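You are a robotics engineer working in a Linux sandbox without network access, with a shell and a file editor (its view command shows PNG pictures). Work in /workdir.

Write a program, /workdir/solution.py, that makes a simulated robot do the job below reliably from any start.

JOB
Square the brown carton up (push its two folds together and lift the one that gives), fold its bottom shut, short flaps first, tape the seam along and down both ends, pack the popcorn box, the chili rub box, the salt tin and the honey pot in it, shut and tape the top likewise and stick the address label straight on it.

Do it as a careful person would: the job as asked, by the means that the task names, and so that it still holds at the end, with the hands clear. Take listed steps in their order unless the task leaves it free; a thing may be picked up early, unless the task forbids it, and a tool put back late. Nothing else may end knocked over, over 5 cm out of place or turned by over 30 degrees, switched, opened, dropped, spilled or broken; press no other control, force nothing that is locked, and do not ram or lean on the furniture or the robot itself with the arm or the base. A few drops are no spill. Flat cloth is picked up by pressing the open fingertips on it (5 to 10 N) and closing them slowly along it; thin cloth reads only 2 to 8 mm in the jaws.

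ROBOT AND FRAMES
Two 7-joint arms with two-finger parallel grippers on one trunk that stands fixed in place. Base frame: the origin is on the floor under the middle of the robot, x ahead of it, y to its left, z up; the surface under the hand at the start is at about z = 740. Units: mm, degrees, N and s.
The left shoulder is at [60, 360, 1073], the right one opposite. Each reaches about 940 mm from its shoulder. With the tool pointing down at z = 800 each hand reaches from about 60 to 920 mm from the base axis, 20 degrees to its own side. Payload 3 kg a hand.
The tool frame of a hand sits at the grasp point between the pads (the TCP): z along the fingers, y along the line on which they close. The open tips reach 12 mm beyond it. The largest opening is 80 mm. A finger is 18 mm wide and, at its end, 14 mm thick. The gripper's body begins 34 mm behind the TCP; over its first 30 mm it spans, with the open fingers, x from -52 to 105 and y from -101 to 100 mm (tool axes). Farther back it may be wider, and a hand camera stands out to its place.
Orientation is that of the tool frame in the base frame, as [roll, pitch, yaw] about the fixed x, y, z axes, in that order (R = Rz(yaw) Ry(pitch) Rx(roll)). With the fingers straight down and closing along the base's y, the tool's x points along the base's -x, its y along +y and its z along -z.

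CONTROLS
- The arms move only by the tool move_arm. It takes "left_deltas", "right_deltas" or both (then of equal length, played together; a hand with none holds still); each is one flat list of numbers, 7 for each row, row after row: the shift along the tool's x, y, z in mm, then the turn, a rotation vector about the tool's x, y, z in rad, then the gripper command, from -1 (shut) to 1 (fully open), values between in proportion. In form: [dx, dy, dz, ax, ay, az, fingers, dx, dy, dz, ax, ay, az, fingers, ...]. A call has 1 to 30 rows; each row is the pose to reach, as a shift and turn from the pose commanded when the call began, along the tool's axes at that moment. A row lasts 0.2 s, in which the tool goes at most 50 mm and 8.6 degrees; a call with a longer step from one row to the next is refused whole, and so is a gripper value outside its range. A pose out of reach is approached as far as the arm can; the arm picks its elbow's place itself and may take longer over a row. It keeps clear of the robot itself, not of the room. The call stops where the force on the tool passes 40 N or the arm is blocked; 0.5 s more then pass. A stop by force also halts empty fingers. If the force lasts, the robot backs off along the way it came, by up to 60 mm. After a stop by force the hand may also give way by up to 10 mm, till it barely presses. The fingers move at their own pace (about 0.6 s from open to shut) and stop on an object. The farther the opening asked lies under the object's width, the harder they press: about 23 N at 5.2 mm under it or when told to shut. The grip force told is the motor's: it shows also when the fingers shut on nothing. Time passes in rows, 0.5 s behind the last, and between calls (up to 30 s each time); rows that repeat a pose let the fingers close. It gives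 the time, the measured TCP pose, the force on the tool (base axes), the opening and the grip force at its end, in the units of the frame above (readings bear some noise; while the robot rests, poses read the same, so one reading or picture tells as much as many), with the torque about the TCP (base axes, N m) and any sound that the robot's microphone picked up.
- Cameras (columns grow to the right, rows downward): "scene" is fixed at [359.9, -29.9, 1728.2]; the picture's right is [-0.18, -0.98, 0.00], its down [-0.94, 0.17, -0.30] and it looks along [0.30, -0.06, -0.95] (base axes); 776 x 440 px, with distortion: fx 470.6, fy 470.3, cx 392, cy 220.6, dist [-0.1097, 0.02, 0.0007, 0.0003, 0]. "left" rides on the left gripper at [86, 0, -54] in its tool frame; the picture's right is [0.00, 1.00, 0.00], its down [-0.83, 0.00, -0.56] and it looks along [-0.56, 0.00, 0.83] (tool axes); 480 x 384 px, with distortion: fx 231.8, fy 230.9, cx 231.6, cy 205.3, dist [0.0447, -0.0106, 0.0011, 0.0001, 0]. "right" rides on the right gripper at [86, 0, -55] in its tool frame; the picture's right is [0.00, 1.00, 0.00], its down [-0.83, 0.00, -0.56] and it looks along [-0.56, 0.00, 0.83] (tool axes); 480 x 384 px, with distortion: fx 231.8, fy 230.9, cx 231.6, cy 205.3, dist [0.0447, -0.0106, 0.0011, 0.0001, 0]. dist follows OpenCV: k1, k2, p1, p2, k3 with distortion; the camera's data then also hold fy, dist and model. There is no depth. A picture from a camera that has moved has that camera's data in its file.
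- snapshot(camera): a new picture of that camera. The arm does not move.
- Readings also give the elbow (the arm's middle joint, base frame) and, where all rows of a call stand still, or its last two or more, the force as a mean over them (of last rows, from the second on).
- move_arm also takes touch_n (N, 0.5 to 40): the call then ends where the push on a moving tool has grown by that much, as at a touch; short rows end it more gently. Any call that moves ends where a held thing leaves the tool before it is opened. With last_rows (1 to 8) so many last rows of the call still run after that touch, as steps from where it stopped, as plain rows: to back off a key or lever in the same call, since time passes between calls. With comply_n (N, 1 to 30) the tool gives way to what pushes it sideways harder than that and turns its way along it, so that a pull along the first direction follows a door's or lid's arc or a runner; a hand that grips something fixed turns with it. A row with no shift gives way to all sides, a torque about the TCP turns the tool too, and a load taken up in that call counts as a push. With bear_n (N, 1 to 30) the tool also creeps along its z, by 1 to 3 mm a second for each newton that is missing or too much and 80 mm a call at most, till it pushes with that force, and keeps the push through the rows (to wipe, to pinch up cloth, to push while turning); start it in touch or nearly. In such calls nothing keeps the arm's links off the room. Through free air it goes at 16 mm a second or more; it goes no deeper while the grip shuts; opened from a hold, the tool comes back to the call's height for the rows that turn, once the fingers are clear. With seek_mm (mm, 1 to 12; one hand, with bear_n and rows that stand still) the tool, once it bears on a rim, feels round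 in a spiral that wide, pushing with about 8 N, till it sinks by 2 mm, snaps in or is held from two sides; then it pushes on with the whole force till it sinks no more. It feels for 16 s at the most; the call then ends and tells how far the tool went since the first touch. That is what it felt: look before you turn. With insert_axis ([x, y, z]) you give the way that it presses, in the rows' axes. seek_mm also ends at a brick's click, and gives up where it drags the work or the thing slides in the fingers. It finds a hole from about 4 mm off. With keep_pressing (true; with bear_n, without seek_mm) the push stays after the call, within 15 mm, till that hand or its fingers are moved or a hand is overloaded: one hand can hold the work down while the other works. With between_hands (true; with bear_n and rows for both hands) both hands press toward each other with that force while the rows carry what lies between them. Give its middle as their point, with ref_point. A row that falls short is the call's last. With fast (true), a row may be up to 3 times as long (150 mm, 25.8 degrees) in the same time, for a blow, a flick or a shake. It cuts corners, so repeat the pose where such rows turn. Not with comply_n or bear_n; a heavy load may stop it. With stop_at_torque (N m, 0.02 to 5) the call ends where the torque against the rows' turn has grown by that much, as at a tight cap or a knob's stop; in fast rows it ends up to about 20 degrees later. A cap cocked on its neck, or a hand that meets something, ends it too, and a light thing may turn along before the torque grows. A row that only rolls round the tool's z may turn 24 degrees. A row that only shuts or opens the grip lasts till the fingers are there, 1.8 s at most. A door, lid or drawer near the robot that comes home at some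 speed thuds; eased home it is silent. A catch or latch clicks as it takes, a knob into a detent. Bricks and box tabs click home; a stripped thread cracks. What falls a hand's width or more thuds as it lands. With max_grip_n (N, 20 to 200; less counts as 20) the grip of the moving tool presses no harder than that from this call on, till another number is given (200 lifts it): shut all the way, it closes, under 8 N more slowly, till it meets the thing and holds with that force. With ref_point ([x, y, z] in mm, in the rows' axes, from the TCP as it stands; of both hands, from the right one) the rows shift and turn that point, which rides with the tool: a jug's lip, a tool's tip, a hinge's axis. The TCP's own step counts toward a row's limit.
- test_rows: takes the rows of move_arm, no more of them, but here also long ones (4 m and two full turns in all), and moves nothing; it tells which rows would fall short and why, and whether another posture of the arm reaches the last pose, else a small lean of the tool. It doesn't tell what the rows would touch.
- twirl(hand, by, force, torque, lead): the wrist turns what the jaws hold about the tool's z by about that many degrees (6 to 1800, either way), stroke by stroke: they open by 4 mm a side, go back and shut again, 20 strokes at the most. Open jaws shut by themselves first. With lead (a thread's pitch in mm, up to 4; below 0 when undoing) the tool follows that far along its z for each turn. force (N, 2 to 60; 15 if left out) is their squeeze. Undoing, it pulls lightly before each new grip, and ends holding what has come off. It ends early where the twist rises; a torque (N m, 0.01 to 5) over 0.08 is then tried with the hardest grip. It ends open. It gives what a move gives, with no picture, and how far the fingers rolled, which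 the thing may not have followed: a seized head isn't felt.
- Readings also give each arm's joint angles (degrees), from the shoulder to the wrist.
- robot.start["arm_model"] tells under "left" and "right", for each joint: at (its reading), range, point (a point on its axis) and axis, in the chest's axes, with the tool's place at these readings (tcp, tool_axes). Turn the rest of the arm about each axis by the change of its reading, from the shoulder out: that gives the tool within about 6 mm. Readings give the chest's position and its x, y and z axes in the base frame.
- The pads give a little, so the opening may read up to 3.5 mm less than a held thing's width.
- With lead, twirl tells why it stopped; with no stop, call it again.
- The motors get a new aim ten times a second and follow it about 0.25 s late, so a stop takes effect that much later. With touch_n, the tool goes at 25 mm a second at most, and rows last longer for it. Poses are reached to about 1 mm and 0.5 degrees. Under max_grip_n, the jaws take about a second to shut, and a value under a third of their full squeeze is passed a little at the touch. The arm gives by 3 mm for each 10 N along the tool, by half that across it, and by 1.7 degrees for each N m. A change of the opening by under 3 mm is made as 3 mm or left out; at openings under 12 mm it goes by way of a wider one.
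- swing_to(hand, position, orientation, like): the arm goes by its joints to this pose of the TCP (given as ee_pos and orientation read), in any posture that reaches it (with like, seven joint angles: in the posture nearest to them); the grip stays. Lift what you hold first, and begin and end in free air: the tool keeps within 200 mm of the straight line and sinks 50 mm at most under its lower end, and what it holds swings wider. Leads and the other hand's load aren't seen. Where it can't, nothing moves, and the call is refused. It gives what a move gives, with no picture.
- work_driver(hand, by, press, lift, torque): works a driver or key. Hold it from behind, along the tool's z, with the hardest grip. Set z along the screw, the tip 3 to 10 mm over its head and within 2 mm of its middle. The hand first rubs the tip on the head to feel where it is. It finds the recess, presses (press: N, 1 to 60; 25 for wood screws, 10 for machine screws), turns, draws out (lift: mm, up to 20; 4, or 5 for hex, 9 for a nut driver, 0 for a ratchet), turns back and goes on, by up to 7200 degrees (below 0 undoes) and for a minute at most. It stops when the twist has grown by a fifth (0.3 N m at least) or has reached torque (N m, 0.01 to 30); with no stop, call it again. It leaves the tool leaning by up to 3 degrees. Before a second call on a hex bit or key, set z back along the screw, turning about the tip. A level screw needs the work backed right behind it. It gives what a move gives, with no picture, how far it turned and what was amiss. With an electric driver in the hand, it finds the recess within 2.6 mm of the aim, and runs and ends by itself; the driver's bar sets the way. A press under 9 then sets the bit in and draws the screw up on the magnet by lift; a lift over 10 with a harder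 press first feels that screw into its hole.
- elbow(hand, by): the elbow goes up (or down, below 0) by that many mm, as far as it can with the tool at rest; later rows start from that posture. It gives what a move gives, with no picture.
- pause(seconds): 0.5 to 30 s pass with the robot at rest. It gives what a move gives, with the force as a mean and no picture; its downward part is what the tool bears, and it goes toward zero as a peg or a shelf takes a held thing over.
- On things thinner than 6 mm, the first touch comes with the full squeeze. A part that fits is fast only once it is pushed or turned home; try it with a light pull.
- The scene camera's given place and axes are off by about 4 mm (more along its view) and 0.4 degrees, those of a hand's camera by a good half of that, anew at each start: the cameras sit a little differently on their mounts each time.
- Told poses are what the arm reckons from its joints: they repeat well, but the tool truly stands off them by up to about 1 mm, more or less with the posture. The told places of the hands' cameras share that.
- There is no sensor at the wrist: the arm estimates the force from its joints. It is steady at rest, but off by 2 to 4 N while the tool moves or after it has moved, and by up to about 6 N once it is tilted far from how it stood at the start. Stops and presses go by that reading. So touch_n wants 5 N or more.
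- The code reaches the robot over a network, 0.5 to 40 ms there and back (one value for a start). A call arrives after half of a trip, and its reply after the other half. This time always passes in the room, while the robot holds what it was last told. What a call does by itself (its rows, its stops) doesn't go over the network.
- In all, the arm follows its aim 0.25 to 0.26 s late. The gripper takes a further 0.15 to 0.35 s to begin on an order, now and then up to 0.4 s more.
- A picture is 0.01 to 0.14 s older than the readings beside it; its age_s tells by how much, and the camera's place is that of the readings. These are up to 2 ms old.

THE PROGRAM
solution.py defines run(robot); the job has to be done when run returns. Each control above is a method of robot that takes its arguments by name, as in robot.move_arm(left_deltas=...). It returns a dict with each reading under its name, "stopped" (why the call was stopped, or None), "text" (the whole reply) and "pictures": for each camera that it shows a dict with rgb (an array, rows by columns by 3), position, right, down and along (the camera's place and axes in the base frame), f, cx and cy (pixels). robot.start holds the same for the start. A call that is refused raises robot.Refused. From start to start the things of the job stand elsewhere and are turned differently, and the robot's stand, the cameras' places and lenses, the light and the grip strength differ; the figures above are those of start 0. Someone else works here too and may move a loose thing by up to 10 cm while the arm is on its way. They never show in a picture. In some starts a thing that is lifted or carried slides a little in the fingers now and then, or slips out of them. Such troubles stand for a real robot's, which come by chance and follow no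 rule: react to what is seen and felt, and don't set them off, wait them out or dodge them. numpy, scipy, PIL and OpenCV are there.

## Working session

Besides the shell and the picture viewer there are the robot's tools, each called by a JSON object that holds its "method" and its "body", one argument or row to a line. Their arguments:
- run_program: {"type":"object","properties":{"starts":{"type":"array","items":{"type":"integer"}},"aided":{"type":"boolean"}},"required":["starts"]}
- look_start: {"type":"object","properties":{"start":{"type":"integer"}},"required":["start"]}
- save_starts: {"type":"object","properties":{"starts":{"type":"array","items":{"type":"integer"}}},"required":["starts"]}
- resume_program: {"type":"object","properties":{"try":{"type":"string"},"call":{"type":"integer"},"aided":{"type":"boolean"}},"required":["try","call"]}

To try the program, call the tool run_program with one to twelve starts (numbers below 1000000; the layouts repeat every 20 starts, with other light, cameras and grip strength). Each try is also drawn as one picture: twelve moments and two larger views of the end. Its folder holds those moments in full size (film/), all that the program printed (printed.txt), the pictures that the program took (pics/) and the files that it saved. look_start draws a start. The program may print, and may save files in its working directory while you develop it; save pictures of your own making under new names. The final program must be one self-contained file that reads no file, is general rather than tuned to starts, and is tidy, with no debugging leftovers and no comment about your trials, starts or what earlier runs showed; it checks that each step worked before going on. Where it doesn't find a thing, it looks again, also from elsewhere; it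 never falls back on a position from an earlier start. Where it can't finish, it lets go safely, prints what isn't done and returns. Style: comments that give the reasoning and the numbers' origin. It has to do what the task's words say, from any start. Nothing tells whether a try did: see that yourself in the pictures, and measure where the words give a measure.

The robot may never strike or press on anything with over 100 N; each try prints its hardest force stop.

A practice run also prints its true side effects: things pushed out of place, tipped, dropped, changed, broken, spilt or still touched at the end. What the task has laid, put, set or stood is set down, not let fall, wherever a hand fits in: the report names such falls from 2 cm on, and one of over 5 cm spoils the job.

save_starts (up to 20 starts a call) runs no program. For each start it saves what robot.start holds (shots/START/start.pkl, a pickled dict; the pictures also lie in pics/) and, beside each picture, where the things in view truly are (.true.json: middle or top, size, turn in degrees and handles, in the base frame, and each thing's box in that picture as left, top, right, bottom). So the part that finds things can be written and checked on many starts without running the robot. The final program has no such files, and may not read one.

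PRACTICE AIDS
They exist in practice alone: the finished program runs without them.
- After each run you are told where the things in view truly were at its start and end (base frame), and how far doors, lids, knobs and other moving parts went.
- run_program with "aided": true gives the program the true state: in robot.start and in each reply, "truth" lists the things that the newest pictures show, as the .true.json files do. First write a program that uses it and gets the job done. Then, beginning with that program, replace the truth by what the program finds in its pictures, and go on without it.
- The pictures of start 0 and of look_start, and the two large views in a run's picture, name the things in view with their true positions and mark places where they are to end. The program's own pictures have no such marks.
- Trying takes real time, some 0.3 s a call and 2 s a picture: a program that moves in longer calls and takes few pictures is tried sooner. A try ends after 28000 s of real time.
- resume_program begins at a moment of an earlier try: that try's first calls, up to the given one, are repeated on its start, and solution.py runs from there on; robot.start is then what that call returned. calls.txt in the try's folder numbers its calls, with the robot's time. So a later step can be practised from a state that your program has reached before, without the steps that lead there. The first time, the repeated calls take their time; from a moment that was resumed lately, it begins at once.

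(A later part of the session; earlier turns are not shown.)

```bash
cd /workdir && cat src/c_job.py
```

```text
# ---------------------------------------------------------------------------- places
# The table's near edge is at x = 480 and the leaflet's stand at x = 870; the label's feeder and the
# goods stand left of y = -30. With its fingers down a hand reaches about 800 mm from its shoulder.
LEFT_SHOULDER = np.array([60.0, 360.0])
SQUARING = Sleeve(np.array([560.0, -203.0]), -60.0, 2.0)  # each hand reaches its fold, and the ring has room
# Standing, the carton is as near to the left arm as the table's edge and the feeder allow.
STAND_AT, PACK_AT, TAPE_AT = np.array([595.0, -215.0]), np.array([600.0, -240.0]), np.array([602.0, -215.0])
FOLD_HEADING = 55.0  # each arm reaches one short flap, and the left one reaches inside
TAPE_HEADING = 10.0  # the right arm reaches the far end with the gun
FLIP_AT = np.array([620.0, -340.0])  # hands that lie level beside the carton clear the feeder
CLEAR_OF_GOODS = np.array([600.0, -420.0])
CLEAR_OF_GUN = np.array([602.0, -145.0])  # as far left as the feeder and the goods' board allow
GUN_REST = Thing(np.array([585.0, -712.0]), 0.0)  # right of all that the carton and the hands sweep
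FREE_GROUND = np.array([670.0, -570.0])  # here the gun, 307 long, can be turned right round
GUN_HIGH = {"right": (np.array([520.0, -560.0, 1100.0]), DOWN)}
GUN_LYING, GUN_CARRIED = TABLE + 29, TABLE + 45  # heights of the handle's middle; the roll is 58 thick
ROLLER = (-180.5, -32.5, 0)  # the axis of the gun's roller (radius 12) in the frame of the hand that holds it
RIGHT_ASIDE = {"right": (np.array([600.0, -560.0, 1050.0]), leaning(-Y, 0))}
REST = {"right": (RIGHT_ASIDE["right"], (-21, 6, 0, 114, 0, 60, -110)),
        "left": ((np.array([540.0, 50.0, 1100.0]), leaning(Y, 0)), (-20, 10, 0, 115, 0, 55, -105))}
# The hand with its camera is 202 by 161 and only just fits the carton, with its jaws along the seam.
# So the goods go in one row across the middle: the boxes side by side, the cans on top of them.
# grip_offset (toward the camera) and grip_depth place the TCP on the good. The leans are what the
# arm needs to reach; `across` is the TCP's place right of the seam, `floor` what the good rests on.
Packing = namedtuple("Packing", "grip_offset grip_depth pick_lean place_lean across floor")
PACKING = {"popcorn box": Packing(-4, 8, 12, 22, 38, TABLE + 7), "chili rub box": Packing(11, 7, 18, 21, 7, TABLE + 7),
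           "salt tin": Packing(0, 12, 15, 20, 42, TABLE + 45), "honey pot": Packing(0, 12, 12, 12, -8, TABLE + 39)}


class Seam:
    """Poses for taping. `along` runs from the far end (-110) to the near one (110), the way that the
    gun goes, and `up` from the top of the shut flaps."""

    def __init__(self, box):
        self.top, self.run, self.left = point(box.centre, box.rim + 2), -level(box.heading), level(box.heading + 90)
        self.roller, self.sag = np.array(ROLLER, float), 0

    def hold_both(self, along, up):
        """One finger of the open left hand on each flap, the wrist leaning away from the gun."""
        axes = frame(-Z * cs(20) - self.run * sn(20), self.run)
        return {"left": placed(OUTER_EDGE, self.top + self.run * along + Z * up, axes)}

    def hold_side(self, up, outward=0):
        """Both fingers on the left flap near its crease, beside the gun's way."""
        where = self.top + self.left * (60 + outward) + self.run * outward + Z * up
        return {"left": placed(OUTER_EDGE, where, leaning(self.left, 30))}

    def gun(self, along, up, tilt, aside=0):
        """The roller's axis there, the handle leaning by `tilt` from upright the way it goes."""
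        axes = frame(self.left, Z * cs(tilt) + self.run * sn(tilt))
        where, axes = placed(self.roller, self.top + self.run * along - self.left * aside + Z * up, axes)
        return {"right": (where, axes @ turned(Y, -self.sag))}


def left_reach(xy):
    """The heading of the left arm's line to xy, and the lean along that line with which, by the
    arm's model, the fingers get there."""
    away = xy - LEFT_SHOULDER
    lean = np.interp(np.linalg.norm(away), (785, 825, 852, 871, 884), (0, 10, 20, 30, 40))
    return np.degrees(np.arctan2(away[1], away[0])), lean


def seek(look, spread=1):
    """Calls look(offset) for one viewpoint after the other till it finds the thing."""
    for offset in ((0, 0), (-40, -70), (50, 60), (80, -100), (-50, 110)):
        found = look(spread * np.array(offset, float))
        if found:
            return found
    return None


# ---------------------------------------------------------------------------- the job
class Job:
    def __init__(self, robot):
        self.arms = Arms(robot)
        self.sight = Sight(robot, self.arms)
        # Where to look first: the carton lies ahead of the robot and the gun on its right.
        self.sleeve = Sleeve(np.array([660.0, -90.0]), -97.0, 2.0)
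        self.gun = Thing(np.array([620.0, -570.0]), 0.0)
        self.box = self.gun_home = self.views = None
        self.gun_held = self.gun_lost = self.taped = self.label_carried = False
        self.good_held = self.good_lost_at = None
        self.missed_grips = 0

    # ------------------------------------------------------------------ looking
    def watch(self, target):
        """Views from both hands, one on each side of the target, which between them see all four
        walls. It also turns both elbows outward, so that the arms keep clear of each other."""
        to_shoulder = point(LEFT_SHOULDER, target[2]) - target - 135 * Y
        target = target + unit(to_shoulder) * max(0, np.linalg.norm(to_shoulder) - 775)
        with suppress(OutOfReach):
            self.arms.go({hand: (target + 135 * side + 290 * Z, leaning(side, 12)) for hand, side in sides(Y)},
                         jaws={"left": 80, "right": 80})
        for hand, wanted in (("left", 42), ("right", -40)):
            joints = self.arms.joints(hand)
            if abs(joints[0] - wanted) > 15:  # joints 1 and 3, turned against each other, move only the elbow
                like = joints + (wanted - joints[0]) * np.array([1, 0, -1, 0, 0, 0, 0])
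                self.arms.swing(hand, self.arms.aim[hand], like)
        self.views = [self.sight.view(hand) for hand in HANDS]
        return self.views

    def see_sleeve(self, **change):
        expected = self.sleeve._replace(**change)
        middle = Z * (TABLE + 75 * sn(expected.ring)) + level(expected.yaw) * (110 + 75 * cs(expected.ring))
        sleeve = seek(lambda by: self.sight.sleeve(self.watch(point(expected.fold + by, 0) + middle),
                                                   expected._replace(fold=expected.fold + by)))
        check(sleeve, "the carton is not to be seen")
        self.sleeve = sleeve
        return sleeve

    def see_box(self, **change):
        expected = self.box._replace(**change)
        box = seek(lambda by: self.sight.box(self.watch(point(expected.centre + by, expected.rim + 10)),
                                             expected._replace(centre=expected.centre + by)))
        check(box, "the carton is not to be seen")
        self.box = box
        return box

    def see_thing(self, hand, viewpoint, find, expected, spread=1):
        def look(by):
            with suppress(OutOfReach):
                self.arms.go({hand: (viewpoint[0] + point(by, 0), viewpoint[1])}, jaws={hand: 80})
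            self.views = [self.sight.view(hand)]
            return find(self.views, expected._replace(xy=expected.xy + by))

        return seek(look, spread)

    # ------------------------------------------------------------------ the tape gun
    @staticmethod
    def at_gun(place, z):
        return {"right": (point(place.xy, z), leaning(-level(place.yaw), 0))}

    def see_gun(self):
        """A gun that has fallen off its side, next to the carton or the wrong way round is righted first."""
        above = (point(self.gun.xy, 1000), DOWN)
        gun = None if self.gun_lost else self.see_thing("right", above, self.sight.gun, self.gun)
        for _ in range(6):
            if gun:
                self.gun, self.gun_lost = gun, False
                return gun
            origin, (yaw, pitch, roll) = self.see_fallen_gun()
            yaw = (yaw + 45) % 360 - 45
            crowded = self.box and self.box.gap(origin[:2]) < 130  # the hand's body needs that much room
            if crowded and origin[1] < self.box.centre[1] and not self.box.is_at(CLEAR_OF_GUN, TAPE_HEADING):
                self.bring(CLEAR_OF_GUN, TAPE_HEADING)
            elif crowded or abs(roll) > 15 or cs(yaw) < 0.2:
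                self.right_gun(origin, yaw, pitch, roll)
            else:
                gun = Thing(origin[:2], (yaw + 180) % 360 - 180)
        raise Trouble("the tape gun does not come to lie on its side")

    def see_fallen_gun(self):
        """From four sides: first round where it is thought to be, then round where it seems to be."""
        def look(by):
            found = (self.gun.xy + by,)
            for least in (0.5, 0.65):  # the carton may hide half of it
                target, views = np.minimum(found[0][:2], (760, -300)), []  # the hand reaches no farther
                for side in map(level, (150, 190, 230, 270)):
                    viewpoint = (point(target, 1080) + 100 * side, leaning(side, 0))
                    with suppress(OutOfReach):
                        self.arms.go({"right": viewpoint}, jaws={"right": 80})
                    views.append(self.sight.view("right"))
                found = self.sight.fallen_gun(views, target, least)
                if not found:
                    break
            return found

        self.arms.go({"left": REST["left"][0]})
        fallen = seek(look)
        check(fallen, "the tape gun is not to be seen")
        return fallen

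    def right_gun(self, origin, yaw, pitch, roll):
        """Takes it from above, brings it to free ground and tips it over. If it stands on its roll,
        the roll's top is easiest to get at; else, and after a miss, it is taken along its handle."""
        arms, box, rolled, axes = self.arms, self.box, round(roll / 90) * 90, euler((yaw, pitch, roll))
        side = 1 if yaw > 135 else -1  # the camera toward the gun's head or its tail, as the wrist allows
        hold = turned(Y, np.clip(-pitch, -20, 5)) @ np.diag((side, -side, -1))  # as upright as the camera allows

        def cramped(grip):  # the hand's body is 104 wide on each side
            return bool(box) and min(box.gap((origin + axes @ grip[0] + k * level(yaw + 90))[:2])
                                     for k in (-104, 0, 104)) < 10

        grips = [((74.5, -14, -2), 54)] * (rolled == -90) + [(-back * X, 25) for back in (24, 50, 80)]
        spot, thickness = sorted(grips, key=cramped)[self.missed_grips % len(grips)]
        where, outline = origin + axes @ spot, fallen_gun_shape().points - spot
        # It skims the table, unless it lies behind the carton and has to go over the flaps.
        lift = box.rim + 70 - TABLE if box and where[1] > box.centre[1] - 100 else 20
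        # From the rim it topples once it leans by 25 degrees. Upside down it is first stood on its
        # rim; the wrist rolls that far only with the camera toward the tail, else it is just turned round.
        tipping = (0, 45) if rolled == -90 else (25, 85) if rolled and side < 0 else (0, 0)
        start, end = np.array([(yaw, pitch, roll - rolled), (145 + 180 * side, *tipping)])

        def hand(where, angles, off=0):
            return {"right": placed((0, 0, off), where, euler(angles) @ hold)}

        def skimming(k, up):
            angles = start + (end - start) * k
            return hand(point(FREE_GROUND, TABLE + up - min(outline @ euler(angles + (0, 0, rolled))[2])), angles)

        self.missed_grips += 1
        with suppress(OutOfReach):  # higher up, the arm reaches a little less far
            arms.go(hand(point(where - (40, 0, 0), 1000), start, 50), hand(point(where, 970), start, 50),
                    jaws={"right": 80})
        arms.go(hand(where, start, 50), hand(where, start), step=5, touch_n=8)
        check(np.linalg.norm(arms.aim["right"][0] - where) < 8, "the fingers have met something at the gun")
        check(abs(arms.grip("right", 0) - thickness) < 10, "the tape gun is not in the jaws")
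        self.gun, self.gun_lost, self.missed_grips = Thing(FREE_GROUND, 0.0), True, 0
        with suppress(OutOfReach):
            arms.go(hand(where + lift * Z, start), step=15)
        arms.go(hand(point(FREE_GROUND, where[2] + lift), start), step=15)
        arms.go(*[skimming(k, 18) for k in np.linspace(0, 1, 9)], step=15)
        arms.go(skimming(1, -5), step=3, touch_n=8)
        arms.grip("right", 80)
        arms.go(hand(arms.aim["right"][0], end, 70), step=10)
        arms.go(hand(point(arms.aim["right"][0], 1000), end), {"right": (point(FREE_GROUND, 1000), DOWN)})

    def take_gun(self):
        """Looks once more from close by, and takes it by its handle, which is 22 thick."""
        arms = self.arms
        arms.go(self.at_gun(self.gun, 1000), self.at_gun(self.gun, 870), jaws={"right": 60})
        gun = self.sight.gun([self.sight.view("right")], self.gun)
        check(gun and np.linalg.norm(gun.xy - self.gun.xy) < 25, "the tape gun is no longer under the hand")
        arms.go(self.at_gun(gun, 820), step=15)
        check(not arms.go(self.at_gun(gun, GUN_LYING), step=5, touch_n=8), "the fingers have met something at the gun")
        check(17 < arms.grip("right", 0) < 26, "the tape gun's handle is not in the jaws")
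        self.gun, self.gun_held = gun, True

    def raising_gun(self, place):
        """The way from where the gun lies to where it stands on its head, over free ground. The head
        skims the table, so that it cannot sag in a weak grip."""
        tcp, axes = self.at_gun(place, GUN_LYING + 7)["right"]
        start, end = tcp + axes @ ROLLER, np.array([560.0, -450.0, GUN_LYING + 7])
        return [{"right": placed(ROLLER, start + (end - start) * k, reaching(100 + (80 + place.yaw) * (1 - k), 90 * k))}
                for k in np.linspace(0, 1, 9)]

    def lay_gun(self, place):
        arms = self.arms
        arms.go(self.at_gun(place, GUN_LYING), step=5)
        arms.grip("right", 60)
        self.gun, self.gun_held = place, False
        arms.shift(right=140 * Z)

    def move_gun(self, place):
        """Sees to it that the gun lies there. Where it is first seen is its home."""
        for _ in range(3):
            gun = self.see_gun()
            self.gun_home = self.gun_home or gun
            if np.linalg.norm(gun.xy - place.xy) < 15 and abs(gun.yaw - place.yaw) < 8:
                return
            self.take_gun()
            self.arms.go(self.at_gun(gun, GUN_CARRIED), self.at_gun(place, GUN_CARRIED), step=25)
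            self.lay_gun(place)
        raise Trouble("the tape gun does not stay where it is laid")

    # ------------------------------------------------------------------ squaring up
    def drag_sleeve(self):
        """Slides the flat carton, 370 long and 7 to 12 high, under the tips of both hands. They
< truncated lines 261-619 >
...t.good(self.views, other, lying, 110) for other in GOODS if other != name)
        gaps = [point(lying.xy - other.xy, 0) for other in others if other]
        gaps = [gap for gap in gaps if 40 < np.linalg.norm(gap) < 95]  # what is nearer is the good itself
        if not gaps:
            return False
        top, away = point(lying.xy, lying.floor + lying.good.height), unit(min(gaps, key=np.linalg.norm))
        arm, lean = left_reach(lying.xy)

        def tips(along, up):
            return {"left": placed(INNER_EDGE, top + along * away + up * Z, reaching(arm, lean + 10))}

        arms.go(tips(-8, 150), tips(-8, 40), jaws={"left": 0})
        up = arms.feel(partial(tips, -8), (10, *range(-1, -8, -1)), lambda: arms.force("left")[2], 5)
        check(up is not None, f"the {name} is not under the fingers")
        arms.go(tips(24, up), tips(24, 20), step=4)
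        arms.go(tips(24, 150))
        return True

    def take_good(self, name, far):
        """Looks again from close by and once more before the jaws shut, as it may be moved meanwhile."""
        arms, how = self.arms, PACKING[name]

        def at(lying, up):
            # The wrist turns from 35 right of the arm's line. A can is taken along that, or after a miss askew.
            (arm, lean), askew = left_reach(lying.xy), (0, 40, -15)[self.missed_grips % 3]
            turn = askew if lying.good.form == "can" else (lying.yaw - arm + 35) % 180 - 35
            yaw = arm + turn
            axes = (reaching(yaw, max(how.pick_lean, lean / cs(turn))) if turn < 55
                    else frame(level(arm) * sn(lean) - Z * cs(lean), level(yaw)))
            offset = min(how.grip_offset, lying.good.depth / 2 - 12)
            height = lying.floor + lying.good.height - how.grip_depth + up
            return {"left": (point(lying.xy, height) + offset * level(yaw), axes)}

        arms.go(at(far, 170), at(far, 75))
        lying = self.sight.good(self.views + [self.sight.view("left")], name, far, 24)
        check(lying, f"the {name} is no longer under the hand")
        above, grip = at(lying, 36), at(lying, 0)
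        self.missed_grips += 1
        arms.go(above, step=12)
        arms.go(grip, step=5, touch_n=8)
        check(arms.pose("left")[0][2] < grip["left"][0][2] + 7, f"the fingers have met something at the {name}")
        check(self.sight.still_there([self.sight.view("left")], lying), f"the {name} is not between the fingers")
        check(abs(arms.grip("left", 0) - lying.good.width + 1) < 4, f"the {name} is not in the jaws")
        self.good_held, self.missed_grips = grip, 0
        arms.shift(left=(990 - arms.aim["left"][0][2]) * Z)
        return lying.good

    def stow_good(self, name, good):
        """Over the short flaps, which stand 920 high, and down till it is felt to rest. If it meets
        something on the way, it is tried again a little to the left."""
        arms, box, how = self.arms, self.box, PACKING[name]

        def in_box(underside, nudge=0):
            across = level(box.heading - 90) * (how.across + nudge)
            return {"left": (point(box.centre, underside + good.height - how.grip_depth) + across,
                             reaching(box.heading - 90, how.place_lean))}

        arms.go(in_box(955))
        for nudge in (0, -4):
            arms.go(in_box(box.rim + 22, nudge), step=15)
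            if not arms.go(in_box(how.floor + 18, nudge), step=5, touch_n=8):
                check(arms.go(in_box(TABLE, nudge), step=2, touch_n=6), f"the {name} finds no rest in the carton")
                break
        check(arms.pose("left")[0][2] + how.grip_depth < box.rim + 2, f"the {name} stands out of the carton")
        arms.grip("left", min(80, good.width + 16))
        self.good_held = None
        arms.go(in_box(955, nudge), step=20)

    def return_good(self):
        arms, (where, axes) = self.arms, self.good_held["left"]
        arms.shift(left=max(0, 990 - arms.aim["left"][0][2]) * Z)
        arms.go({"left": (point(where, 990), axes)}, {"left": (where + 20 * Z, axes)}, step=30)
        arms.go({"left": (where - 4 * Z, axes)}, step=2, touch_n=6)

    # ------------------------------------------------------------------ the label
    def carry_label(self):
        """The label, 114 by 76, juts out of its feeder toward the robot. It is taken by that end,
        peeled off upward and laid, free end first, on the left flap from the seam to the edge."""
        arms, box = self.arms, self.box
        arms.go(RIGHT_ASIDE)
        label = self.see_thing("left", (np.array([540.0, 110.0, 1010.0]), leaning(Y, 0)),
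                               lambda views, expected: self.sight.label(views, expected, FEEDER),
                               Thing(np.array([530.0, 50.0]), 0.0))
        check(label, "the label is not to be seen")
        slant = turned(Y, -max(0, -8 - label.yaw))  # the wrist comes no farther round than to -8 degrees

        def hand(origin, heading, along, up, tilt):
            """The fingers point along the heading, `tilt` below level, one over the other."""
            ahead = level(heading)
            axes = frame(ahead * cs(tilt) - Z * sn(tilt), level(heading + 90))
            return {"left": placed(TIP, origin + ahead * along + Z * up, axes @ slant.T)}

        end = point(label.xy, FEEDER) - 57 * level(label.yaw)
        arms.grip("left", 32)
        arms.swing("left", hand(end, label.yaw, -20, 140, 28)["left"], [50, 23, 0, 142, -125, 50, 75])
        arms.go(hand(end, label.yaw, -30, 50, 28))
        arms.go(hand(end, label.yaw, -22, 18, 28), step=15)
        arms.go(hand(end, label.yaw, 13, 7, 28), step=6)
        arms.grip("left", 0)
        arms.go(*[hand(end, label.yaw, *at, 28) for at in ((15, 15), (20, 35), (26, 60), (28, 90), (28, 150))], rows=4)
        # Its free end now hangs about 71 ahead of the tips and 70 below them, and sticks where it lands.
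        spot = point(box.centre, box.rim + 2) + 36 * level(box.heading + 90)
        arms.go(hand(spot, box.heading, -14, 130, 28))
        arms.go(*[hand(spot, box.heading, *at) for at in ((-14, 78, 28), (-14, 68, 28), (-26, 54, 32), (-34, 40, 38),
                                                          (-39, 30, 42), (-39, 22, 45))], step=4)
        # The lower finger is drawn out from under the glue along its own length.
        arms.grip("left", 16)
        self.label_carried = True
        arms.go(*[hand(spot, box.heading, along, up, 45) for along, up in ((-48, 25), (-58, 32), (-70, 42))], step=3)
        arms.go(hand(spot, box.heading, -90, 70, 45), hand(spot, box.heading, -90, 180, 45))
        arms.swing("left", *REST["left"])

    def see_label(self):
        box = self.see_box()
        return self.sight.label(self.views, Thing(box.centre, box.heading), box.rim + 2)

    def press_label(self, label):
        """Dabs it down at six places, with two fingers and 7 N."""
        arms, top, across = self.arms, point(label.xy, self.box.rim + 2), level(label.yaw + 90)

        def dab(aside, up):
            return {"left": placed(TIP, top + across * aside + Z * up, leaning(across, 0))}

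        arms.go({**dab(0, 60), **RIGHT_ASIDE}, jaws={"left": 60})
        arms.go(dab(0, 12), step=20)
        up = arms.feel(partial(dab, 0), (10, -3, -5, -7, -9), lambda: arms.force("left")[2], 7)
        check(up is not None, "the label is not under the fingers")
        for aside in (22, -22):
            arms.go(dab(0, 10), dab(aside, 10), dab(aside, up), dab(aside, up), dab(aside, 10), step=6)
        arms.go(dab(0, 120))

    # ------------------------------------------------------------------ the steps, each with its check
    # A step goes by the carton's state as last seen, so that it can be repeated after a failure.
    def place_sleeve(self):
        for _ in range(4):
            sleeve = self.see_sleeve()
            if np.linalg.norm(sleeve.fold - SQUARING.fold) < 12 and abs(sleeve.yaw - SQUARING.yaw) < 3.5:
                return
            self.drag_sleeve()
            self.sleeve = SQUARING
        raise Trouble("the flat carton does not follow the fingers")

    def square_up(self):
        if self.sleeve.ring < 8:
            self.place_sleeve()
            self.pop_sleeve()
            check(self.see_sleeve(ring=16).ring >= 8, "the carton has not opened")
        if self.sleeve.ring < 62:
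            self.overbend_sleeve()
            check(self.see_sleeve(ring=80).ring >= 62, "the carton has sprung back")

    def stand_up(self):
        if not self.box:
            self.stand_sleeve()
        self.see_box()

    def bring(self, goal, heading):
        for _ in range(3):
            if self.box.is_at(goal, heading):
                return
            move = self.slide_box if min(self.box.long_flaps) > 25 else self.pull_box
            move(goal, heading)
            self.see_box()
        check(self.box.is_at(goal, heading, slack=2), "the carton does not follow the hand")

    def shut_short_flaps(self):
        self.fold_short_flaps()
        check(min(self.see_box(skew=0, short_flaps=(90, 90)).short_flaps) > 83, "the short flaps stand up again")

    def shut_long_flaps(self):
        if min(self.box.long_flaps) < -30:
            self.raise_long_flaps()
            check(min(self.see_box(long_flaps=(0, 0)).long_flaps) > -30, "the long flaps hang out again")
        if max(self.box.long_flaps) < 25:
            self.bring(TAPE_AT, TAPE_HEADING)
        self.fold_long_flaps()
        check(min(self.see_box(long_flaps=(48, 48)).long_flaps) > 35, "the long flaps stand up again")

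    def tape(self):
        if self.gun_lost:
            self.move_gun(GUN_REST)
            self.see_box()
        self.bring(TAPE_AT, TAPE_HEADING)
        if not self.taped:
            self.move_gun(GUN_REST)
            self.tape_seam(GUN_REST if self.box.bottom_up else self.gun_home)
        self.taped = self.see_tape()
        check(self.taped, "the tape does not run along the seam and down both ends")

    def turn_over(self):
        if self.box.bottom_up:
            self.flip_box()
        self.see_box()

    def open_wide(self):
        self.bring(PACK_AT, FOLD_HEADING)
        self.splay_long_flaps()
        check(max(self.see_box(long_flaps=(-70, -70)).long_flaps) < -55, "the long flaps stand up again")

    def pack(self, name):
        lying, lost_at = self.see_good(name), self.good_lost_at
        if lying or lost_at is None or self.box.gap(lost_at) > 30:  # else it has slipped into the carton
            if lying and self.box.gap(lying.xy, overhang=75) < 125:  # the hand's body needs that much room
                self.bring(CLEAR_OF_GOODS, FOLD_HEADING)
                lying = self.see_good(name)
            if lying and self.missed_grips and self.free_good(name, lying):
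                lying = self.see_good(name)
            check(lying, f"the {name} is not to be seen")
            good = self.take_good(name, lying)
            if not self.box.is_at(PACK_AT, FOLD_HEADING):
                self.pull_box(PACK_AT, FOLD_HEADING)
                self.arms.go(RIGHT_ASIDE)
            self.stow_good(name, good)
        self.good_lost_at = None

    def label(self):
        if not self.label_carried:
            self.carry_label()
        label = self.see_label()
        self.label_carried = bool(label)
        check(label, "the label is not on the carton")
        self.press_label(label)
        label = self.see_label()
        check(label and abs(label.yaw - self.box.heading) < 8, "the label does not lie straight")

    # ------------------------------------------------------------------ all of it
    def let_go(self):
        """Sets down what is held, frees both hands and brings them to rest high over the table.
        What has slipped out is to be looked for under the hand."""
        arms = self.arms
        arms.settle()
        slipped = {hand: f"({hand} hand): the held thing left" in arms.now["text"] for hand in HANDS}
        with suppress(Trouble):
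            if self.gun_held and not slipped["right"]:
                arms.shift(right=max(0, 1100 - arms.aim["right"][0][2]) * Z)
                arms.go(GUN_HIGH)
                arms.go(self.at_gun(GUN_REST, 1000), self.at_gun(GUN_REST, GUN_CARRIED), step=25)
                self.lay_gun(GUN_REST)
            if self.good_held and not slipped["left"]:
                self.return_good()
                self.good_held = None
        if self.gun_held:
            self.gun, self.gun_lost = Thing(arms.aim["right"][0][:2], 0.0), True
        if self.good_held:
            self.good_lost_at = arms.aim["left"][0][:2]
        self.gun_held, self.good_held = False, None
        with suppress(Trouble):
            arms.go(dict(arms.aim), rows=4, jaws={hand: min(80, arms.width(hand) + 20) for hand in HANDS})
        for hand in HANDS:
            with suppress(Trouble):  # a leaning hand first backs off along its fingers
                fingers = arms.aim[hand][1][:, 2]
                arms.shift(**{hand: 30 * Z if fingers[2] < -0.9 else 10 * Z - 40 * fingers})
        for hand in HANDS:
            with suppress(Trouble):
                arms.shift(**{hand: max(0, 1080 - arms.aim[hand][0][2]) * Z})
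        for hand, (pose, like) in REST.items():
            with suppress(Trouble):
                arms.swing(hand, pose, like)

    def steps(self):
        def shut(end):
            return [(f"fold the {end}'s short flaps", self.shut_short_flaps),
                    (f"fold the {end}'s long flaps", self.shut_long_flaps), (f"tape the {end}", self.tape)]

        return [("lay the tape gun aside", partial(self.move_gun, GUN_REST)),
                ("square the carton up", self.square_up), ("stand it bottom up", self.stand_up), *shut("bottom"),
                ("turn the carton over", self.turn_over), ("open its top wide", self.open_wide),
                *[(f"pack the {name}", partial(self.pack, name)) for name in PACKING],
                ("look at the packed carton", self.see_box), *shut("top"),
                ("put the tape gun back", lambda: self.move_gun(self.gun_home)), ("stick the label on", self.label)]

    def insist(self, name, step):
        """Gives a step seven tries, with a fresh look at the carton before each new one."""
        for failures in range(7):
            try:
                if failures:
                    self.see_box() if self.box else self.see_sleeve()
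                step()
                return True
            except Trouble as trouble:
                print(f"Trouble as I {name}: {trouble}")
                self.let_go()
        return False

    def run(self):
        steps = self.steps()
        for number, (name, step) in enumerate(steps):
            if not self.insist(name, step):
                print("Not done:", "; ".join(name for name, _ in steps[number:]))
                return
        print("The carton is packed, taped and labelled.")


def run(robot):
    Job(robot).run()
```

```bash
cd /workdir && sed -n 258,460p src/c_job.py
```

```text
    # ------------------------------------------------------------------ squaring up
    def drag_sleeve(self):
        """Slides the flat carton, 370 long and 7 to 12 high, under the tips of both hands. They
        hold card much better than the table does, so 7 N on each is enough."""
        arms, sleeve = self.arms, self.sleeve
        middle = point(sleeve.fold, TABLE) + 180 * level(sleeve.yaw)
        goal = point(SQUARING.fold, TABLE) + 180 * level(SQUARING.yaw)

        def both(k, up):
            u = level(sleeve.yaw + (SQUARING.yaw - sleeve.yaw) * k)
            centre, near = middle + (goal - middle) * k + Z * up, np.cross(u, Z)
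            return {"left": placed(INNER_EDGE, centre - 110 * u + 35 * near + 9.5 * Z, reaching(-45, 12)),
                    "right": placed(OUTER_EDGE, centre + 150 * u + 12.5 * Z, leaning(level(-110), 5))}

        arms.go(both(0, 60), jaws={"left": 0, "right": 0})
        up = arms.feel(lambda up: both(0, up), (10, -1, -2.5, -4, -5.5, -7),
                       lambda: (arms.force("left") + arms.force("right"))[2] / 2, 7)
        check(up is not None, "the flat carton is not under the fingers")
        arms.go(*[both(k / 6, up) for k in range(1, 7)], step=12, turn=3)
        arms.go(both(1, 120))

    def pop_sleeve(self):
        """Pushes the folds together with the upright sides of the fingers. At 25 N the right fold
        sticks to them and can be lifted on its arc, while the squeeze is eased."""
        arms, sleeve = self.arms, self.sleeve
        u, fold = level(sleeve.yaw), point(sleeve.fold, TABLE)

        def both(ring, squeeze, up=0, up_left=0):
            far = fold + u * (221 + 150 * cs(ring) - squeeze) + Z * (2 + 150 * (sn(ring) - sn(2)) + up)
            return {"left": placed(INNER_EDGE, fold + u * (squeeze - 1) + Z * (1.5 + up_left), leaning(-u, 0)),
                    "right": placed(OUTER_EDGE, far, leaning(-u, 0))}

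        arms.go(both(2, -15, 120, 120), jaws={"left": 50, "right": 50})
        arms.go(both(2, -15, 16, 16), step=20)
        arms.go(both(2, -15), step=4)
        squeeze = arms.feel(lambda s: both(2, s), (-6, *range(4, 28, 2)),
                            lambda: (arms.force("right") - arms.force("left")) @ u / 2, 25)
        check(squeeze is not None, "the folds give no resistance")
        arms.go(*[both(ring, squeeze * k, -3) for ring, k in
                  ((5, 1), (10, 0.93), (20, 0.6), (30, 0.33), (40, 0.2), (47, 0.13))], rows=3)
        arms.go(both(30, 0), both(15, -4), both(10, -20), both(10, -20, 100, 100), rows=2)

    def overbend_sleeve(self):
        """The left fingers stop the left fold while the right fold, cradled between the open right
        fingers, is led on to 130 degrees (the ring ends at 135). From there it springs back to about 80."""
        arms, sleeve = self.arms, self.sleeve
        u, fold = level(sleeve.yaw), point(sleeve.fold, TABLE)

        def stop(ring, inward, up=0):
            inward += min(0, 70 * cs(ring) / sn(ring) - 26.5)  # the hand's body gives way to the rising wall
            return {"left": placed(INNER_EDGE, fold + u * (inward - 1) + Z * (6.2 + up), leaning(-u, 15))}

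        def cradle(ring, outward, up=0):
            axes = frame(-u * sn(12) - Z * cs(12), np.cross(u, Z))
            drop = 80 * sn(12)  # the outer finger hangs so far below the one that lies on the upper wall
            along = 221 + 150 * cs(ring) + outward + np.clip(-drop * cs(ring) / sn(ring), 0, 10)
            return {"right": placed((0, -40, 12), fold + u * along + Z * (7 + 150 * sn(ring) - drop + up), axes)}

        first = max(12, sleeve.ring - 3)
        arms.go({**stop(first, -12, 100), **cradle(first, 15, 100)}, jaws={"left": 50, "right": 80})
        arms.go({**stop(first, -12, 1), **cradle(first, 15)}, step=15)
        arms.go({**stop(first, 2), **cradle(first, -2, 1)}, step=3)
        arms.go(*[{**stop(ring, 2), **cradle(ring, -2, 1)} for ring in np.linspace(first, 92, 22)])
        # Past upright, the right hand presses the carton on the table, and the left one makes room.
        arms.go(cradle(92, -2, -8), step=2)
        arms.go(stop(92, -10, 15), step=8)
        arms.go(stop(92, -20, 80), stop(92, -60, 140), stop(92, -200, 250))
        arms.go(*[cradle(ring, -2, -8) for ring in np.linspace(92, 130, 14)])
        arms.wait(4)
        arms.go(*[cradle(ring, 0, up) for ring, up in ((125, -6), (115, -6), (105, -4), (95, 0), (85, 6), (75, 15))],
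                rows=2)
        arms.go(cradle(75, 30, 100))

    def stand_sleeve(self):
        """The bottom faces the robot. Takes its right short flap, tips the carton up over the edges
        of its top flaps and tows it round. Squeezing it instead would shear the loose ring."""
        arms, sleeve = self.arms, self.sleeve
        u, away = level(sleeve.yaw), level(sleeve.yaw + 90)
        wall = u * cs(sleeve.ring) + Z * sn(sleeve.ring)
        centre = point(sleeve.fold, TABLE + 2) + 110 * u + 75 * wall
        pinch = centre + 110 * u - 109 * away  # 17 in from the flap's edge
        axes = frame(away * sn(65) - wall * cs(65), -away - wall)  # so the hand clears the table before and after
        arms.go({"left": (np.array([520.0, 100.0, 1120.0]), leaning(Y, 0)),
                 "right": (pinch - 70 * axes[:, 2] + 200 * Z, axes)}, jaws={"right": 40})
        arms.go({"right": (pinch - 70 * axes[:, 2] + 40 * Z, axes)}, {"right": (pinch - 45 * axes[:, 2], axes)})
        arms.go({"right": (pinch, axes)}, step=12)
        check(1 < arms.grip("right", 0) < 7, "the flap is not in the jaws")

        def tipping(tilt, xy):
            turn = turned(-u, tilt)
            height = (75 * sn(sleeve.ring) + 3) * cs(tilt) + 129 * sn(tilt) + 1  # the lowest edge skims the table
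            return {"right": (point(xy, TABLE + height) + turn @ (pinch - centre), turn @ axes)}

        upright = np.array([620.0, -280.0])
        arms.go(*[tipping(90 * k, centre[:2] + (upright - centre[:2]) * k) for k in np.linspace(0, 1, 16)[1:]])
        start, upright_axes = arms.aim["right"]
        yaw = FOLD_HEADING - 180 - sleeve.yaw

        def towed(k):  # standing free, the ring settles at about 78 degrees
            at = point(upright + (STAND_AT - upright) * k, start[2]) + 111.5 * level(sleeve.yaw + yaw * k)
            return {"right": (at, turned(Z, (yaw + 78 - sleeve.ring) * k) @ upright_axes)}

        arms.go(*[towed(k) for k in np.linspace(0, 1, 13)[1:]])
        self.box = Box(STAND_AT, FOLD_HEADING, -12.0, (0, 0), (0, 0), True)
        arms.grip("right", 40)
        arms.shift(right=-60 * arms.aim["right"][1][:, 2] + 40 * Z)

    # ------------------------------------------------------------------ flaps
    def fold_short_flaps(self):
        """One finger of each hand leads its flap down into the carton, to 150 degrees. Held there
        for 12 s the flaps stay level, and between the long walls they keep the carton square."""
        arms, box = self.arms, self.box
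        centre, across = point(box.centre, box.rim - 4), level(box.heading + 90)

        def both(inward, up, lean):
            station = {}
            for hand, end in sides(level(box.heading)):
                axes = frame(-end * sn(lean) - Z * cs(lean), across)
                finger = (0, -40 * np.sign(axes[:, 1] @ end), 12)
                station[hand] = placed(finger, centre + end * (109 - inward) + Z * up, axes)
            return station

        arms.go(both(-30, 130, 20), jaws={"left": 80, "right": 80})
        arms.go(both(-30, 40, 20), step=20)
        arms.go(*[both(*at) for at in ((5, 38, 20), (25, 28, 20), (32, 12, 18), (32, 0, 15), (26, -26, 8),
                                       (17, -36, 6))], rows=3)
        arms.wait(12)
        arms.go(both(26, -26, 8), both(32, 0, 15), both(32, 45, 20), both(10, 130, 20), rows=2)

    def push_long_flaps(self, angle, lean, outward=0, up=0):
        """The fingers' sides on the flaps' free edges, at this angle or, if more, at a flap's own."""
        box, station = self.box, {}
        for (hand, side), flap in zip(sides(level(box.heading + 90)), box.long_flaps):
            at = max(angle, min(flap, 0))
            edge = point(box.centre, box.rim) + side * (78.5 - 76 * sn(at) + outward) + Z * (76 * cs(at) + up)
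            station[hand] = placed((-9, 0, -6), edge, leaning(side, lean))
        return station

    def press_long_flaps(self, inward, up):
        """The fingertips so far from the creases. Leaning by 40 degrees, the hands clear each other."""
        box = self.box
        return {hand: placed(INNER_EDGE, point(box.centre, box.rim + up) + side * (77 - inward), leaning(side, 40))
                for hand, side in sides(level(box.heading + 90))}

    def raise_long_flaps(self):
        """Brings flaps that hang out to 35 degrees past upright, from where they spring upright."""
        arms, push, press = self.arms, self.push_long_flaps, self.press_long_flaps
        arms.go(push(-90, 20, 18, 80), jaws={"left": 80, "right": 80})
        arms.go(push(-90, 20, 18), step=15)
        arms.go(push(-70, 20), push(-55, 22), push(-40, 26), push(-20, 32), press(10, 55), press(32, 45), rows=3)
        arms.wait(3)
        arms.go(press(-30, 60), press(-50, 130), rows=2)

    def fold_long_flaps(self):
        """The short flaps keep these from being overbent. Held shut for 8 s they stay over half
        shut, which lets one hand press both of them down from above."""
        arms, push, press = self.arms, self.push_long_flaps, self.press_long_flaps
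        arms.go(push(-90, 32, 20, 70), jaws={"left": 80, "right": 80})
        arms.go(push(-90, 32, 20), step=15)
        arms.go(*[press(*at) for at in ((10, 55), (28, 47), (42, 35), (50, 24), (52, 17), (52, 9))], rows=3)
        arms.wait(8)
        arms.go(press(30, 40), press(-30, 60), press(-40, 130), rows=2)

    def splay_long_flaps(self):
        """Holds the long flaps out at their end stop of 120 degrees, so that they stay at about 70
        and leave room for the wrist that packs."""
        arms, box = self.arms, self.box
        centre = point(box.centre, box.rim)

        def both(angle, up=0):
            station = {}
            for hand, side in sides(level(box.heading + 90)):
                axes = leaning(side, 20)
                inner = -side * cs(angle) + Z * sn(angle)
                on_flap = centre + 77 * side + 55 * (side * sn(angle) + Z * cs(angle))
                station[hand] = placed(TIP, on_flap + inner * (1.5 + 9 * abs(inner @ axes[:, 0])) + Z * up, axes)
            return station

        arms.go(both(0, 90), jaws={"left": 80, "right": 80})
        arms.go(both(-22, 50), both(-22), rows=4)
        arms.go(*[both(angle) for angle in (*range(0, 124, 15), 124)], rows=2)
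        arms.wait(8)
        arms.go(both(110), both(90), both(60, 10), both(60, 110), rows=2)

    # ------------------------------------------------------------------ moving the carton
    def flip_box(self):
        """Squeezes the carton between the fingertips with 13 N and rolls it over with both wrists.
        The tips hold only within 15 degrees of square on the wall, hence leans of 75 to 105."""
        arms, box = self.arms, self.box

        def both(xy, heading, up, half, lean, roll=0):
            # The tips press 25 below the walls' middle (869), so that the hands clear the table afterwards.
            across = level(heading + 90)
            turn, edge = turned(across, roll), np.sign(90.001 - lean)
            return {hand: placed((-9 * edge, 0, 12), point(xy, 869 + up) + side * half + turn @ Z * (9 * edge - 25),
                                 turn @ leaning(side, lean)) for hand, side in sides(across)}

        # First it is slid to the right, to make room for the left hand beside the feeder.
        across = level(box.heading + 90)
        here = (box.centre + across[:2] * min(0, (FLIP_AT - box.centre) @ across[:2] + 20), box.heading)
        arms.go(both(box.centre, box.heading, 130, 110, 40), jaws={"left": 80, "right": 80})
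        arms.go(both(box.centre, box.heading, 35, 95, 40), both(box.centre, box.heading, 35, 80, 40), step=30)
        arms.go(both(*here, 35, 80, 40), step=15)
```

```bash
cd /workdir && sed -n 460,622p src/c_job.py
```

```text
        arms.go(both(*here, 35, 80, 40), step=15)
        arms.go(both(*here, 25, 92, 45), both(*here, 0, 92, 75))
        half = arms.feel(lambda half: both(*here, 0, half, 75), (85, 77, 75, 73, 71, 69, 67),
                         lambda: (arms.force("left") - arms.force("right")) @ across / 2, 13)
        check(half is not None, "the carton is not between the hands")
        # Lifted by 90, its corners and flaps clear the table as it rolls.
        arms.go(*[both(here[0] + (FLIP_AT - here[0]) * k, box.heading * (1 - k), 90 * min(1, 2 * k), half,
                       75 + 15 * max(0, 2 * k - 1)) for k in np.linspace(0, 1, 11)[1:]])
        arms.go(*[both(FLIP_AT, 0, 90, half, 90, roll) for roll in np.linspace(0, 180, 27)[1:]])
        self.box, self.taped = Box(FLIP_AT, 0.0, 0.0, (0, 0), (0, 0), False), False
        # With no flaps under it, it now stands 76 lower.
        arms.go(*[both(FLIP_AT, 0, 90 - 70 * k, half, 90 + 15 * k, 180) for k in np.linspace(0, 1, 6)[1:]])
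        arms.go(both(FLIP_AT, 0, -66, half, 105, 180), step=18)
        arms.go(both(FLIP_AT, 0, -76, half, 105, 180), step=3)
        arms.go(both(FLIP_AT, 0, -76, 100, 105, 180), step=4)
        arms.go(both(FLIP_AT, 0, 10, 135, 105, 180))
        arms.go({hand: (point(FLIP_AT, 1040) + 230 * side, leaning(-X, 0)) for hand, side in sides(Y)})

    def pull_box(self, goal, heading):
        """Slides the carton by an upright flap: the right one or, if that hangs out, the near one."""
        arms, box = self.arms, self.box
        side, distance = (-90, 77) if box.long_flaps[1] > -25 else (180, 112)

        def hand(k, up=0):
            outward = box.heading + (heading - box.heading) * k + side
            centre = point(box.centre + (goal - box.centre) * k, box.rim + 60 + up)
            return {"right": (centre + distance * level(outward), leaning(level(outward - 90), 0))}

        arms.go({"left": (arms.aim["left"][0] + 120 * Y, arms.aim["left"][1]), **hand(0, 90)}, jaws={"right": 80})
        arms.go(hand(0), step=20)
        check(1 < arms.grip("right", 0) < 7, "the flap is not in the jaws")
        arms.go(*[hand(k / 12) for k in range(1, 13)])
        self.box = box._replace(centre=goal, heading=heading)
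        arms.grip("right", 60)
        arms.go(hand(1, 90))

    def hold_flaps(self, seam, along):
        """Presses both long flaps shut with 20 N. Returns how far up the fingers then are."""
        arms = self.arms
        arms.go(seam.hold_both(along, 130), jaws={"left": 80})
        arms.go(seam.hold_both(along, 56), step=20)
        up = arms.feel(partial(seam.hold_both, along), (50, *range(-9, -22, -2)), lambda: arms.force("left")[2], 20)
        check(up is not None, "the flaps are not under the left hand")
        return up

    def slide_box(self, goal, heading):
        """With its flaps folded, the carton is slid under the fingers that press them. It lags their
        turn by up to 5 degrees."""
        self.arms.go(RIGHT_ASIDE)
        up = self.hold_flaps(Seam(self.box), 40)
        lag = np.clip(heading - self.box.heading, -5, 5)
        self.box = self.box._replace(centre=goal, heading=heading)
        seam = Seam(self.box._replace(heading=heading + lag))
        self.arms.go(seam.hold_both(40, up), step=8, turn=2)
        self.arms.go(seam.hold_both(40, 130), step=20)

    # ------------------------------------------------------------------ taping
    # The roller touches an end wall at along = 122 either way, and the top at up = 12. Each leg of
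    # tape goes 50 down its end, nearly half the wall, as the leaflet shows.
    def allow_for_sag(self, seam):
        seam.sag = self.sight.gun_sag()
        check(seam.sag < 15, "the tape gun has turned in the jaws")

    def stick_tape(self, seam):
        """The tape sticks from about 4.5 N on. Across the gun's handle that is all that a weak grip
        bears before the jaws are pried open; they resist a quick push more. So the far leg is laid
        in three short strokes, each begun with such a push. Tape that sticks is heard to unwind."""
        arms, gun = self.arms, seam.gun
        arms.go(*self.raising_gun(self.gun))
        self.allow_for_sag(seam)
        arms.go(gun(-146, -47, 6, 125), gun(-143, -47, -4), step=35)
        self.allow_for_sag(seam)
        arms.sounds.clear()
        for up in (-47, -35, -23):
            arms.go(gun(-133, up, -10), step=8)
            arms.go(gun(-105, up, -10))
            arms.go(gun(-105, up + 12, -10), step=4)
        check("rip" in arms.sounds, "the tape does not stick to the carton's end")
        # A roller that is pressed into a corner jams, so it goes round with a few mm to spare.
        arms.go(gun(-119, -8, -10), gun(-123, 5, -10), gun(-121, 14, -10), gun(-113, 20, -5), rows=3)

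    def run_tape(self, seam):
        """Rolls along the top with 7 N or more. Once the tape holds the flaps, at the middle, the
        left hand gets out of the gun's way and goes on holding the carton from the side."""
        arms, gun = self.arms, seam.gun
        press = arms.feel(lambda up: gun(-104, up, 0), (22, 18, 15, 12, 9, 7, 5, 3), lambda: arms.force("right")[2], 7)
        check(press is not None, "the roller does not meet the carton's top")
        seam.roller[0] -= max(0, press - 9)  # an early touch tells how far the gun has slid out of the jaws
        press = min(press, 9)
        arms.go(gun(8, press, 0), step=6)
        self.box = self.box._replace(long_flaps=(90, 90))
        arms.go(seam.hold_both(85, 20), step=6)
        arms.go(seam.hold_both(150, 100), seam.hold_side(80, 60), seam.hold_side(25))
        held = arms.feel(seam.hold_side, (15, -6, -9, -11, -13, -15, -17), lambda: arms.force("left")[2], 16)
        check(held is not None, "the left hand does not meet the carton's top")
        arms.go(*[gun(along, press + up, tilt) for along, up, tilt in (
            (40, 0, 5), (60, 0, 10), (80, 2, 10), (100, 3, 10), (112, 4, 15), (122, 4, 15))],
            gun(132, 6, 30), gun(134, -5, 55), gun(131, -10, 88), rows=3)

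    def cut_tape(self, seam):
        """Rolls down the near end, with the handle level so that the push goes straight through it.
        Then the gun is tipped back till its blade, which meets the wall at a tilt of about 40, is
        heard to cut. If it has not, the tape parts as the gun is drawn off."""
        arms, gun = self.arms, seam.gun
        # A weak grip gives before 8 N are reached, so each 0.1 mm that the jaws are pried counts as 1 N.
        wall = arms.feel(lambda along: gun(along, -10, 88), (128, *range(123, 108, -1)),
                         lambda: arms.force("right") @ seam.run + 10 * arms.width("right"), 8)
        check(wall is not None, "the roller does not meet the carton's near end")
        arms.go(gun(wall, -47, 88), step=4)
        arms.sounds.clear()
        arms.go(*[gun(wall + 3 * k, -47, 88 - 38 * k) for k in np.linspace(0, 1, 9)[1:]])
        for along, tilt in ((2, 42), (0, 38), (-2, 34), (-4, 30), (-6, 26)):
            arms.go(gun(wall + along, -47, tilt), step=4, turn=3)
            if "snap" in arms.sounds:
                break
        arms.go(gun(145, -47, tilt), gun(180, -40, 30), step=5)
        arms.go(gun(180, -30, 15, 140), step=20)
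        check("snap" in arms.sounds, "the tape is not cut")

    def see_tape(self):
        """Whether tape runs along the seam and, as seen from beyond each end, 35 or more down it."""
        arms, seam = self.arms, Seam(self.see_box())
        along = seam.top + np.outer(np.arange(-100, 101, 10), seam.run)
        on_top = any(view.shows_tape(along, seam.left) for view in self.views)
        above, ends = dict(arms.aim), dict(sides(seam.run))
        arms.go({hand: (seam.top + 200 * ends[hand] + 70 * side + 80 * Z, leaning(side, 12))
                 for hand, side in sides(seam.left)})
        legs = [self.sight.view(hand).shows_tape(seam.top + 110 * end - np.outer(range(15, 36, 5), Z), seam.left)
                for hand, end in ends.items()]
        arms.go(above)
        return on_top and all(legs)

    def tape_seam(self, gun_to):
        """The left hand holds flaps and carton down against the roller's push and the tape's pull."""
        arms, seam = self.arms, Seam(self.box)
        self.hold_flaps(seam, 85)
        self.take_gun()
        self.stick_tape(seam)
        self.run_tape(seam)
        self.cut_tape(seam)
        self.taped = True
        arms.go(*reversed(self.raising_gun(gun_to)))
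        self.lay_gun(gun_to)
        arms.go(seam.hold_side(120))

    # ------------------------------------------------------------------ packing
    def see_good(self, name):
        """The first view takes in the board and the way to the carton, the others all that the hand reaches."""
        def find(views, expected):
            lying = self.sight.good(views, name, expected, 200)
            return lying if lying and self.box.gap(lying.xy) > 10 else None  # a packed one may look like it

        self.arms.go(RIGHT_ASIDE)
        return self.see_thing("left", (np.array([705.0, 5.0, 990.0]), reaching(0, 15)), find,
                              Thing(np.array([755.0, 60.0]), 0.0), spread=1.6)

    def free_good(self, name, lying):
        """A good that has slipped may lie too near another one for a finger to fit between them. Under
        the shut fingertips it is slid 32 mm away from that. Returns whether there was one."""
        arms, others = self.arms, (self.sight.good(self.views, other, lying, 110) for other in GOODS if other != name)
        gaps = [point(lying.xy - other.xy, 0) for other in others if other]
        gaps = [gap for gap in gaps if 40 < np.linalg.norm(gap) < 95]  # what is nearer is the good itself
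        if not gaps:
```

```bash
cd /workdir && for s in 224 225 226; do echo $s; ls runs/092_start$s/pics | grep png | tr '\n' ' '; echo; done; ls runs/092_start225
```

```text
224
000_left.png 000_right.png 000_scene.png 002_right.png 004_right.png 016_right.png 021_left.png 022_right.png 034_left.png 035_right.png 052_left.png 053_right.png 070_left.png 071_right.png 085_left.png 086_right.png 095_left.png 096_right.png 106_left.png 107_right.png 116_left.png 117_right.png 119_right.png 129_right.png 135_right.png 137_right.png 181_left.png 182_right.png 184_left.png 185_right.png 209_left.png 210_right.png 220_left.png 221_right.png 229_left.png 230_right.png 233_left.png 235_left.png 239_left.png 251_left.png 253_left.png 256_left.png 268_left.png 270_left.png 273_left.png 284_left.png 285_right.png 288_left.png 297_left.png 299_left.png 302_left.png 314_left.png 316_left.png 319_left.png 331_left.png 332_right.png 340_left.png 341_right.png 348_left.png 349_right.png 360_left.png 361_right.png 369_left.png 370_right.png 372_right.png 379_right.png 384_right.png 386_right.png 426_left.png 427_right.png 429_left.png 430_right.png 433_right.png 437_left.png 452_left.png 453_right.png 463_left.png 464_right.png 
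225
000_left.png 000_right.png 000_scene.png 002_right.png 004_right.png 015_right.png 020_left.png 021_right.png 034_left.png 035_right.png 047_left.png 048_right.png 065_left.png 066_right.png 083_left.png 084_right.png 098_left.png 099_right.png 108_left.png 109_right.png 119_left.png 120_right.png 129_left.png 130_right.png 132_right.png 142_right.png 148_right.png 150_right.png 196_left.png 197_right.png 199_left.png 200_right.png 222_left.png 223_right.png 233_left.png 234_right.png 242_left.png 243_right.png 246_left.png 249_left.png 252_left.png 264_left.png 266_left.png 269_left.png 284_left.png 286_left.png 289_left.png 299_left.png 300_right.png 304_left.png 314_left.png 316_left.png 319_left.png 331_left.png 333_left.png 336_left.png 348_left.png 349_right.png 358_left.png 359_right.png 367_left.png 368_right.png 376_left.png 377_right.png 386_left.png 387_right.png 397_left.png 398_right.png 406_left.png 407_right.png 417_left.png 418_right.png 426_left.png 427_right.png 438_left.png 439_right.png 447_left.png 448_right.png 459_left.png 460_right.png 468_left.png 469_right.png 480_left.png 481_right.png 489_left.png 490_right.png 500_left.png 501_right.png 510_left.png 511_right.png 513_right.png 521_right.png 526_right.png 528_right.png 570_left.png 571_right.png 573_left.png 574_right.png 577_right.png 580_left.png 597_left.png 598_right.png 608_left.png 609_right.png 
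226
000_left.png 000_right.png 000_scene.png 002_right.png 004_right.png 016_right.png 021_left.png 022_right.png 034_left.png 035_right.png 052_left.png 053_right.png 070_left.png 071_right.png 086_left.png 087_right.png 096_left.png 097_right.png 107_left.png 108_right.png 117_left.png 118_right.png 120_right.png 130_right.png 136_right.png 138_right.png 183_left.png 184_right.png 186_left.png 187_right.png 209_left.png 210_right.png 220_left.png 221_right.png 229_left.png 230_right.png 233_left.png 235_left.png 239_left.png 251_left.png 253_left.png 256_left.png 268_left.png 270_left.png 273_left.png 285_left.png 287_left.png 290_left.png 301_left.png 302_right.png 311_left.png 312_right.png 320_left.png 321_right.png 330_left.png 331_right.png 339_left.png 340_right.png 342_right.png 351_right.png 356_right.png 358_right.png 399_left.png 400_right.png 402_left.png 403_right.png 406_right.png 410_left.png 426_left.png 427_right.png 437_left.png 438_right.png 
calls.txt
film
film.png
pics
printed.txt
solution.py
```

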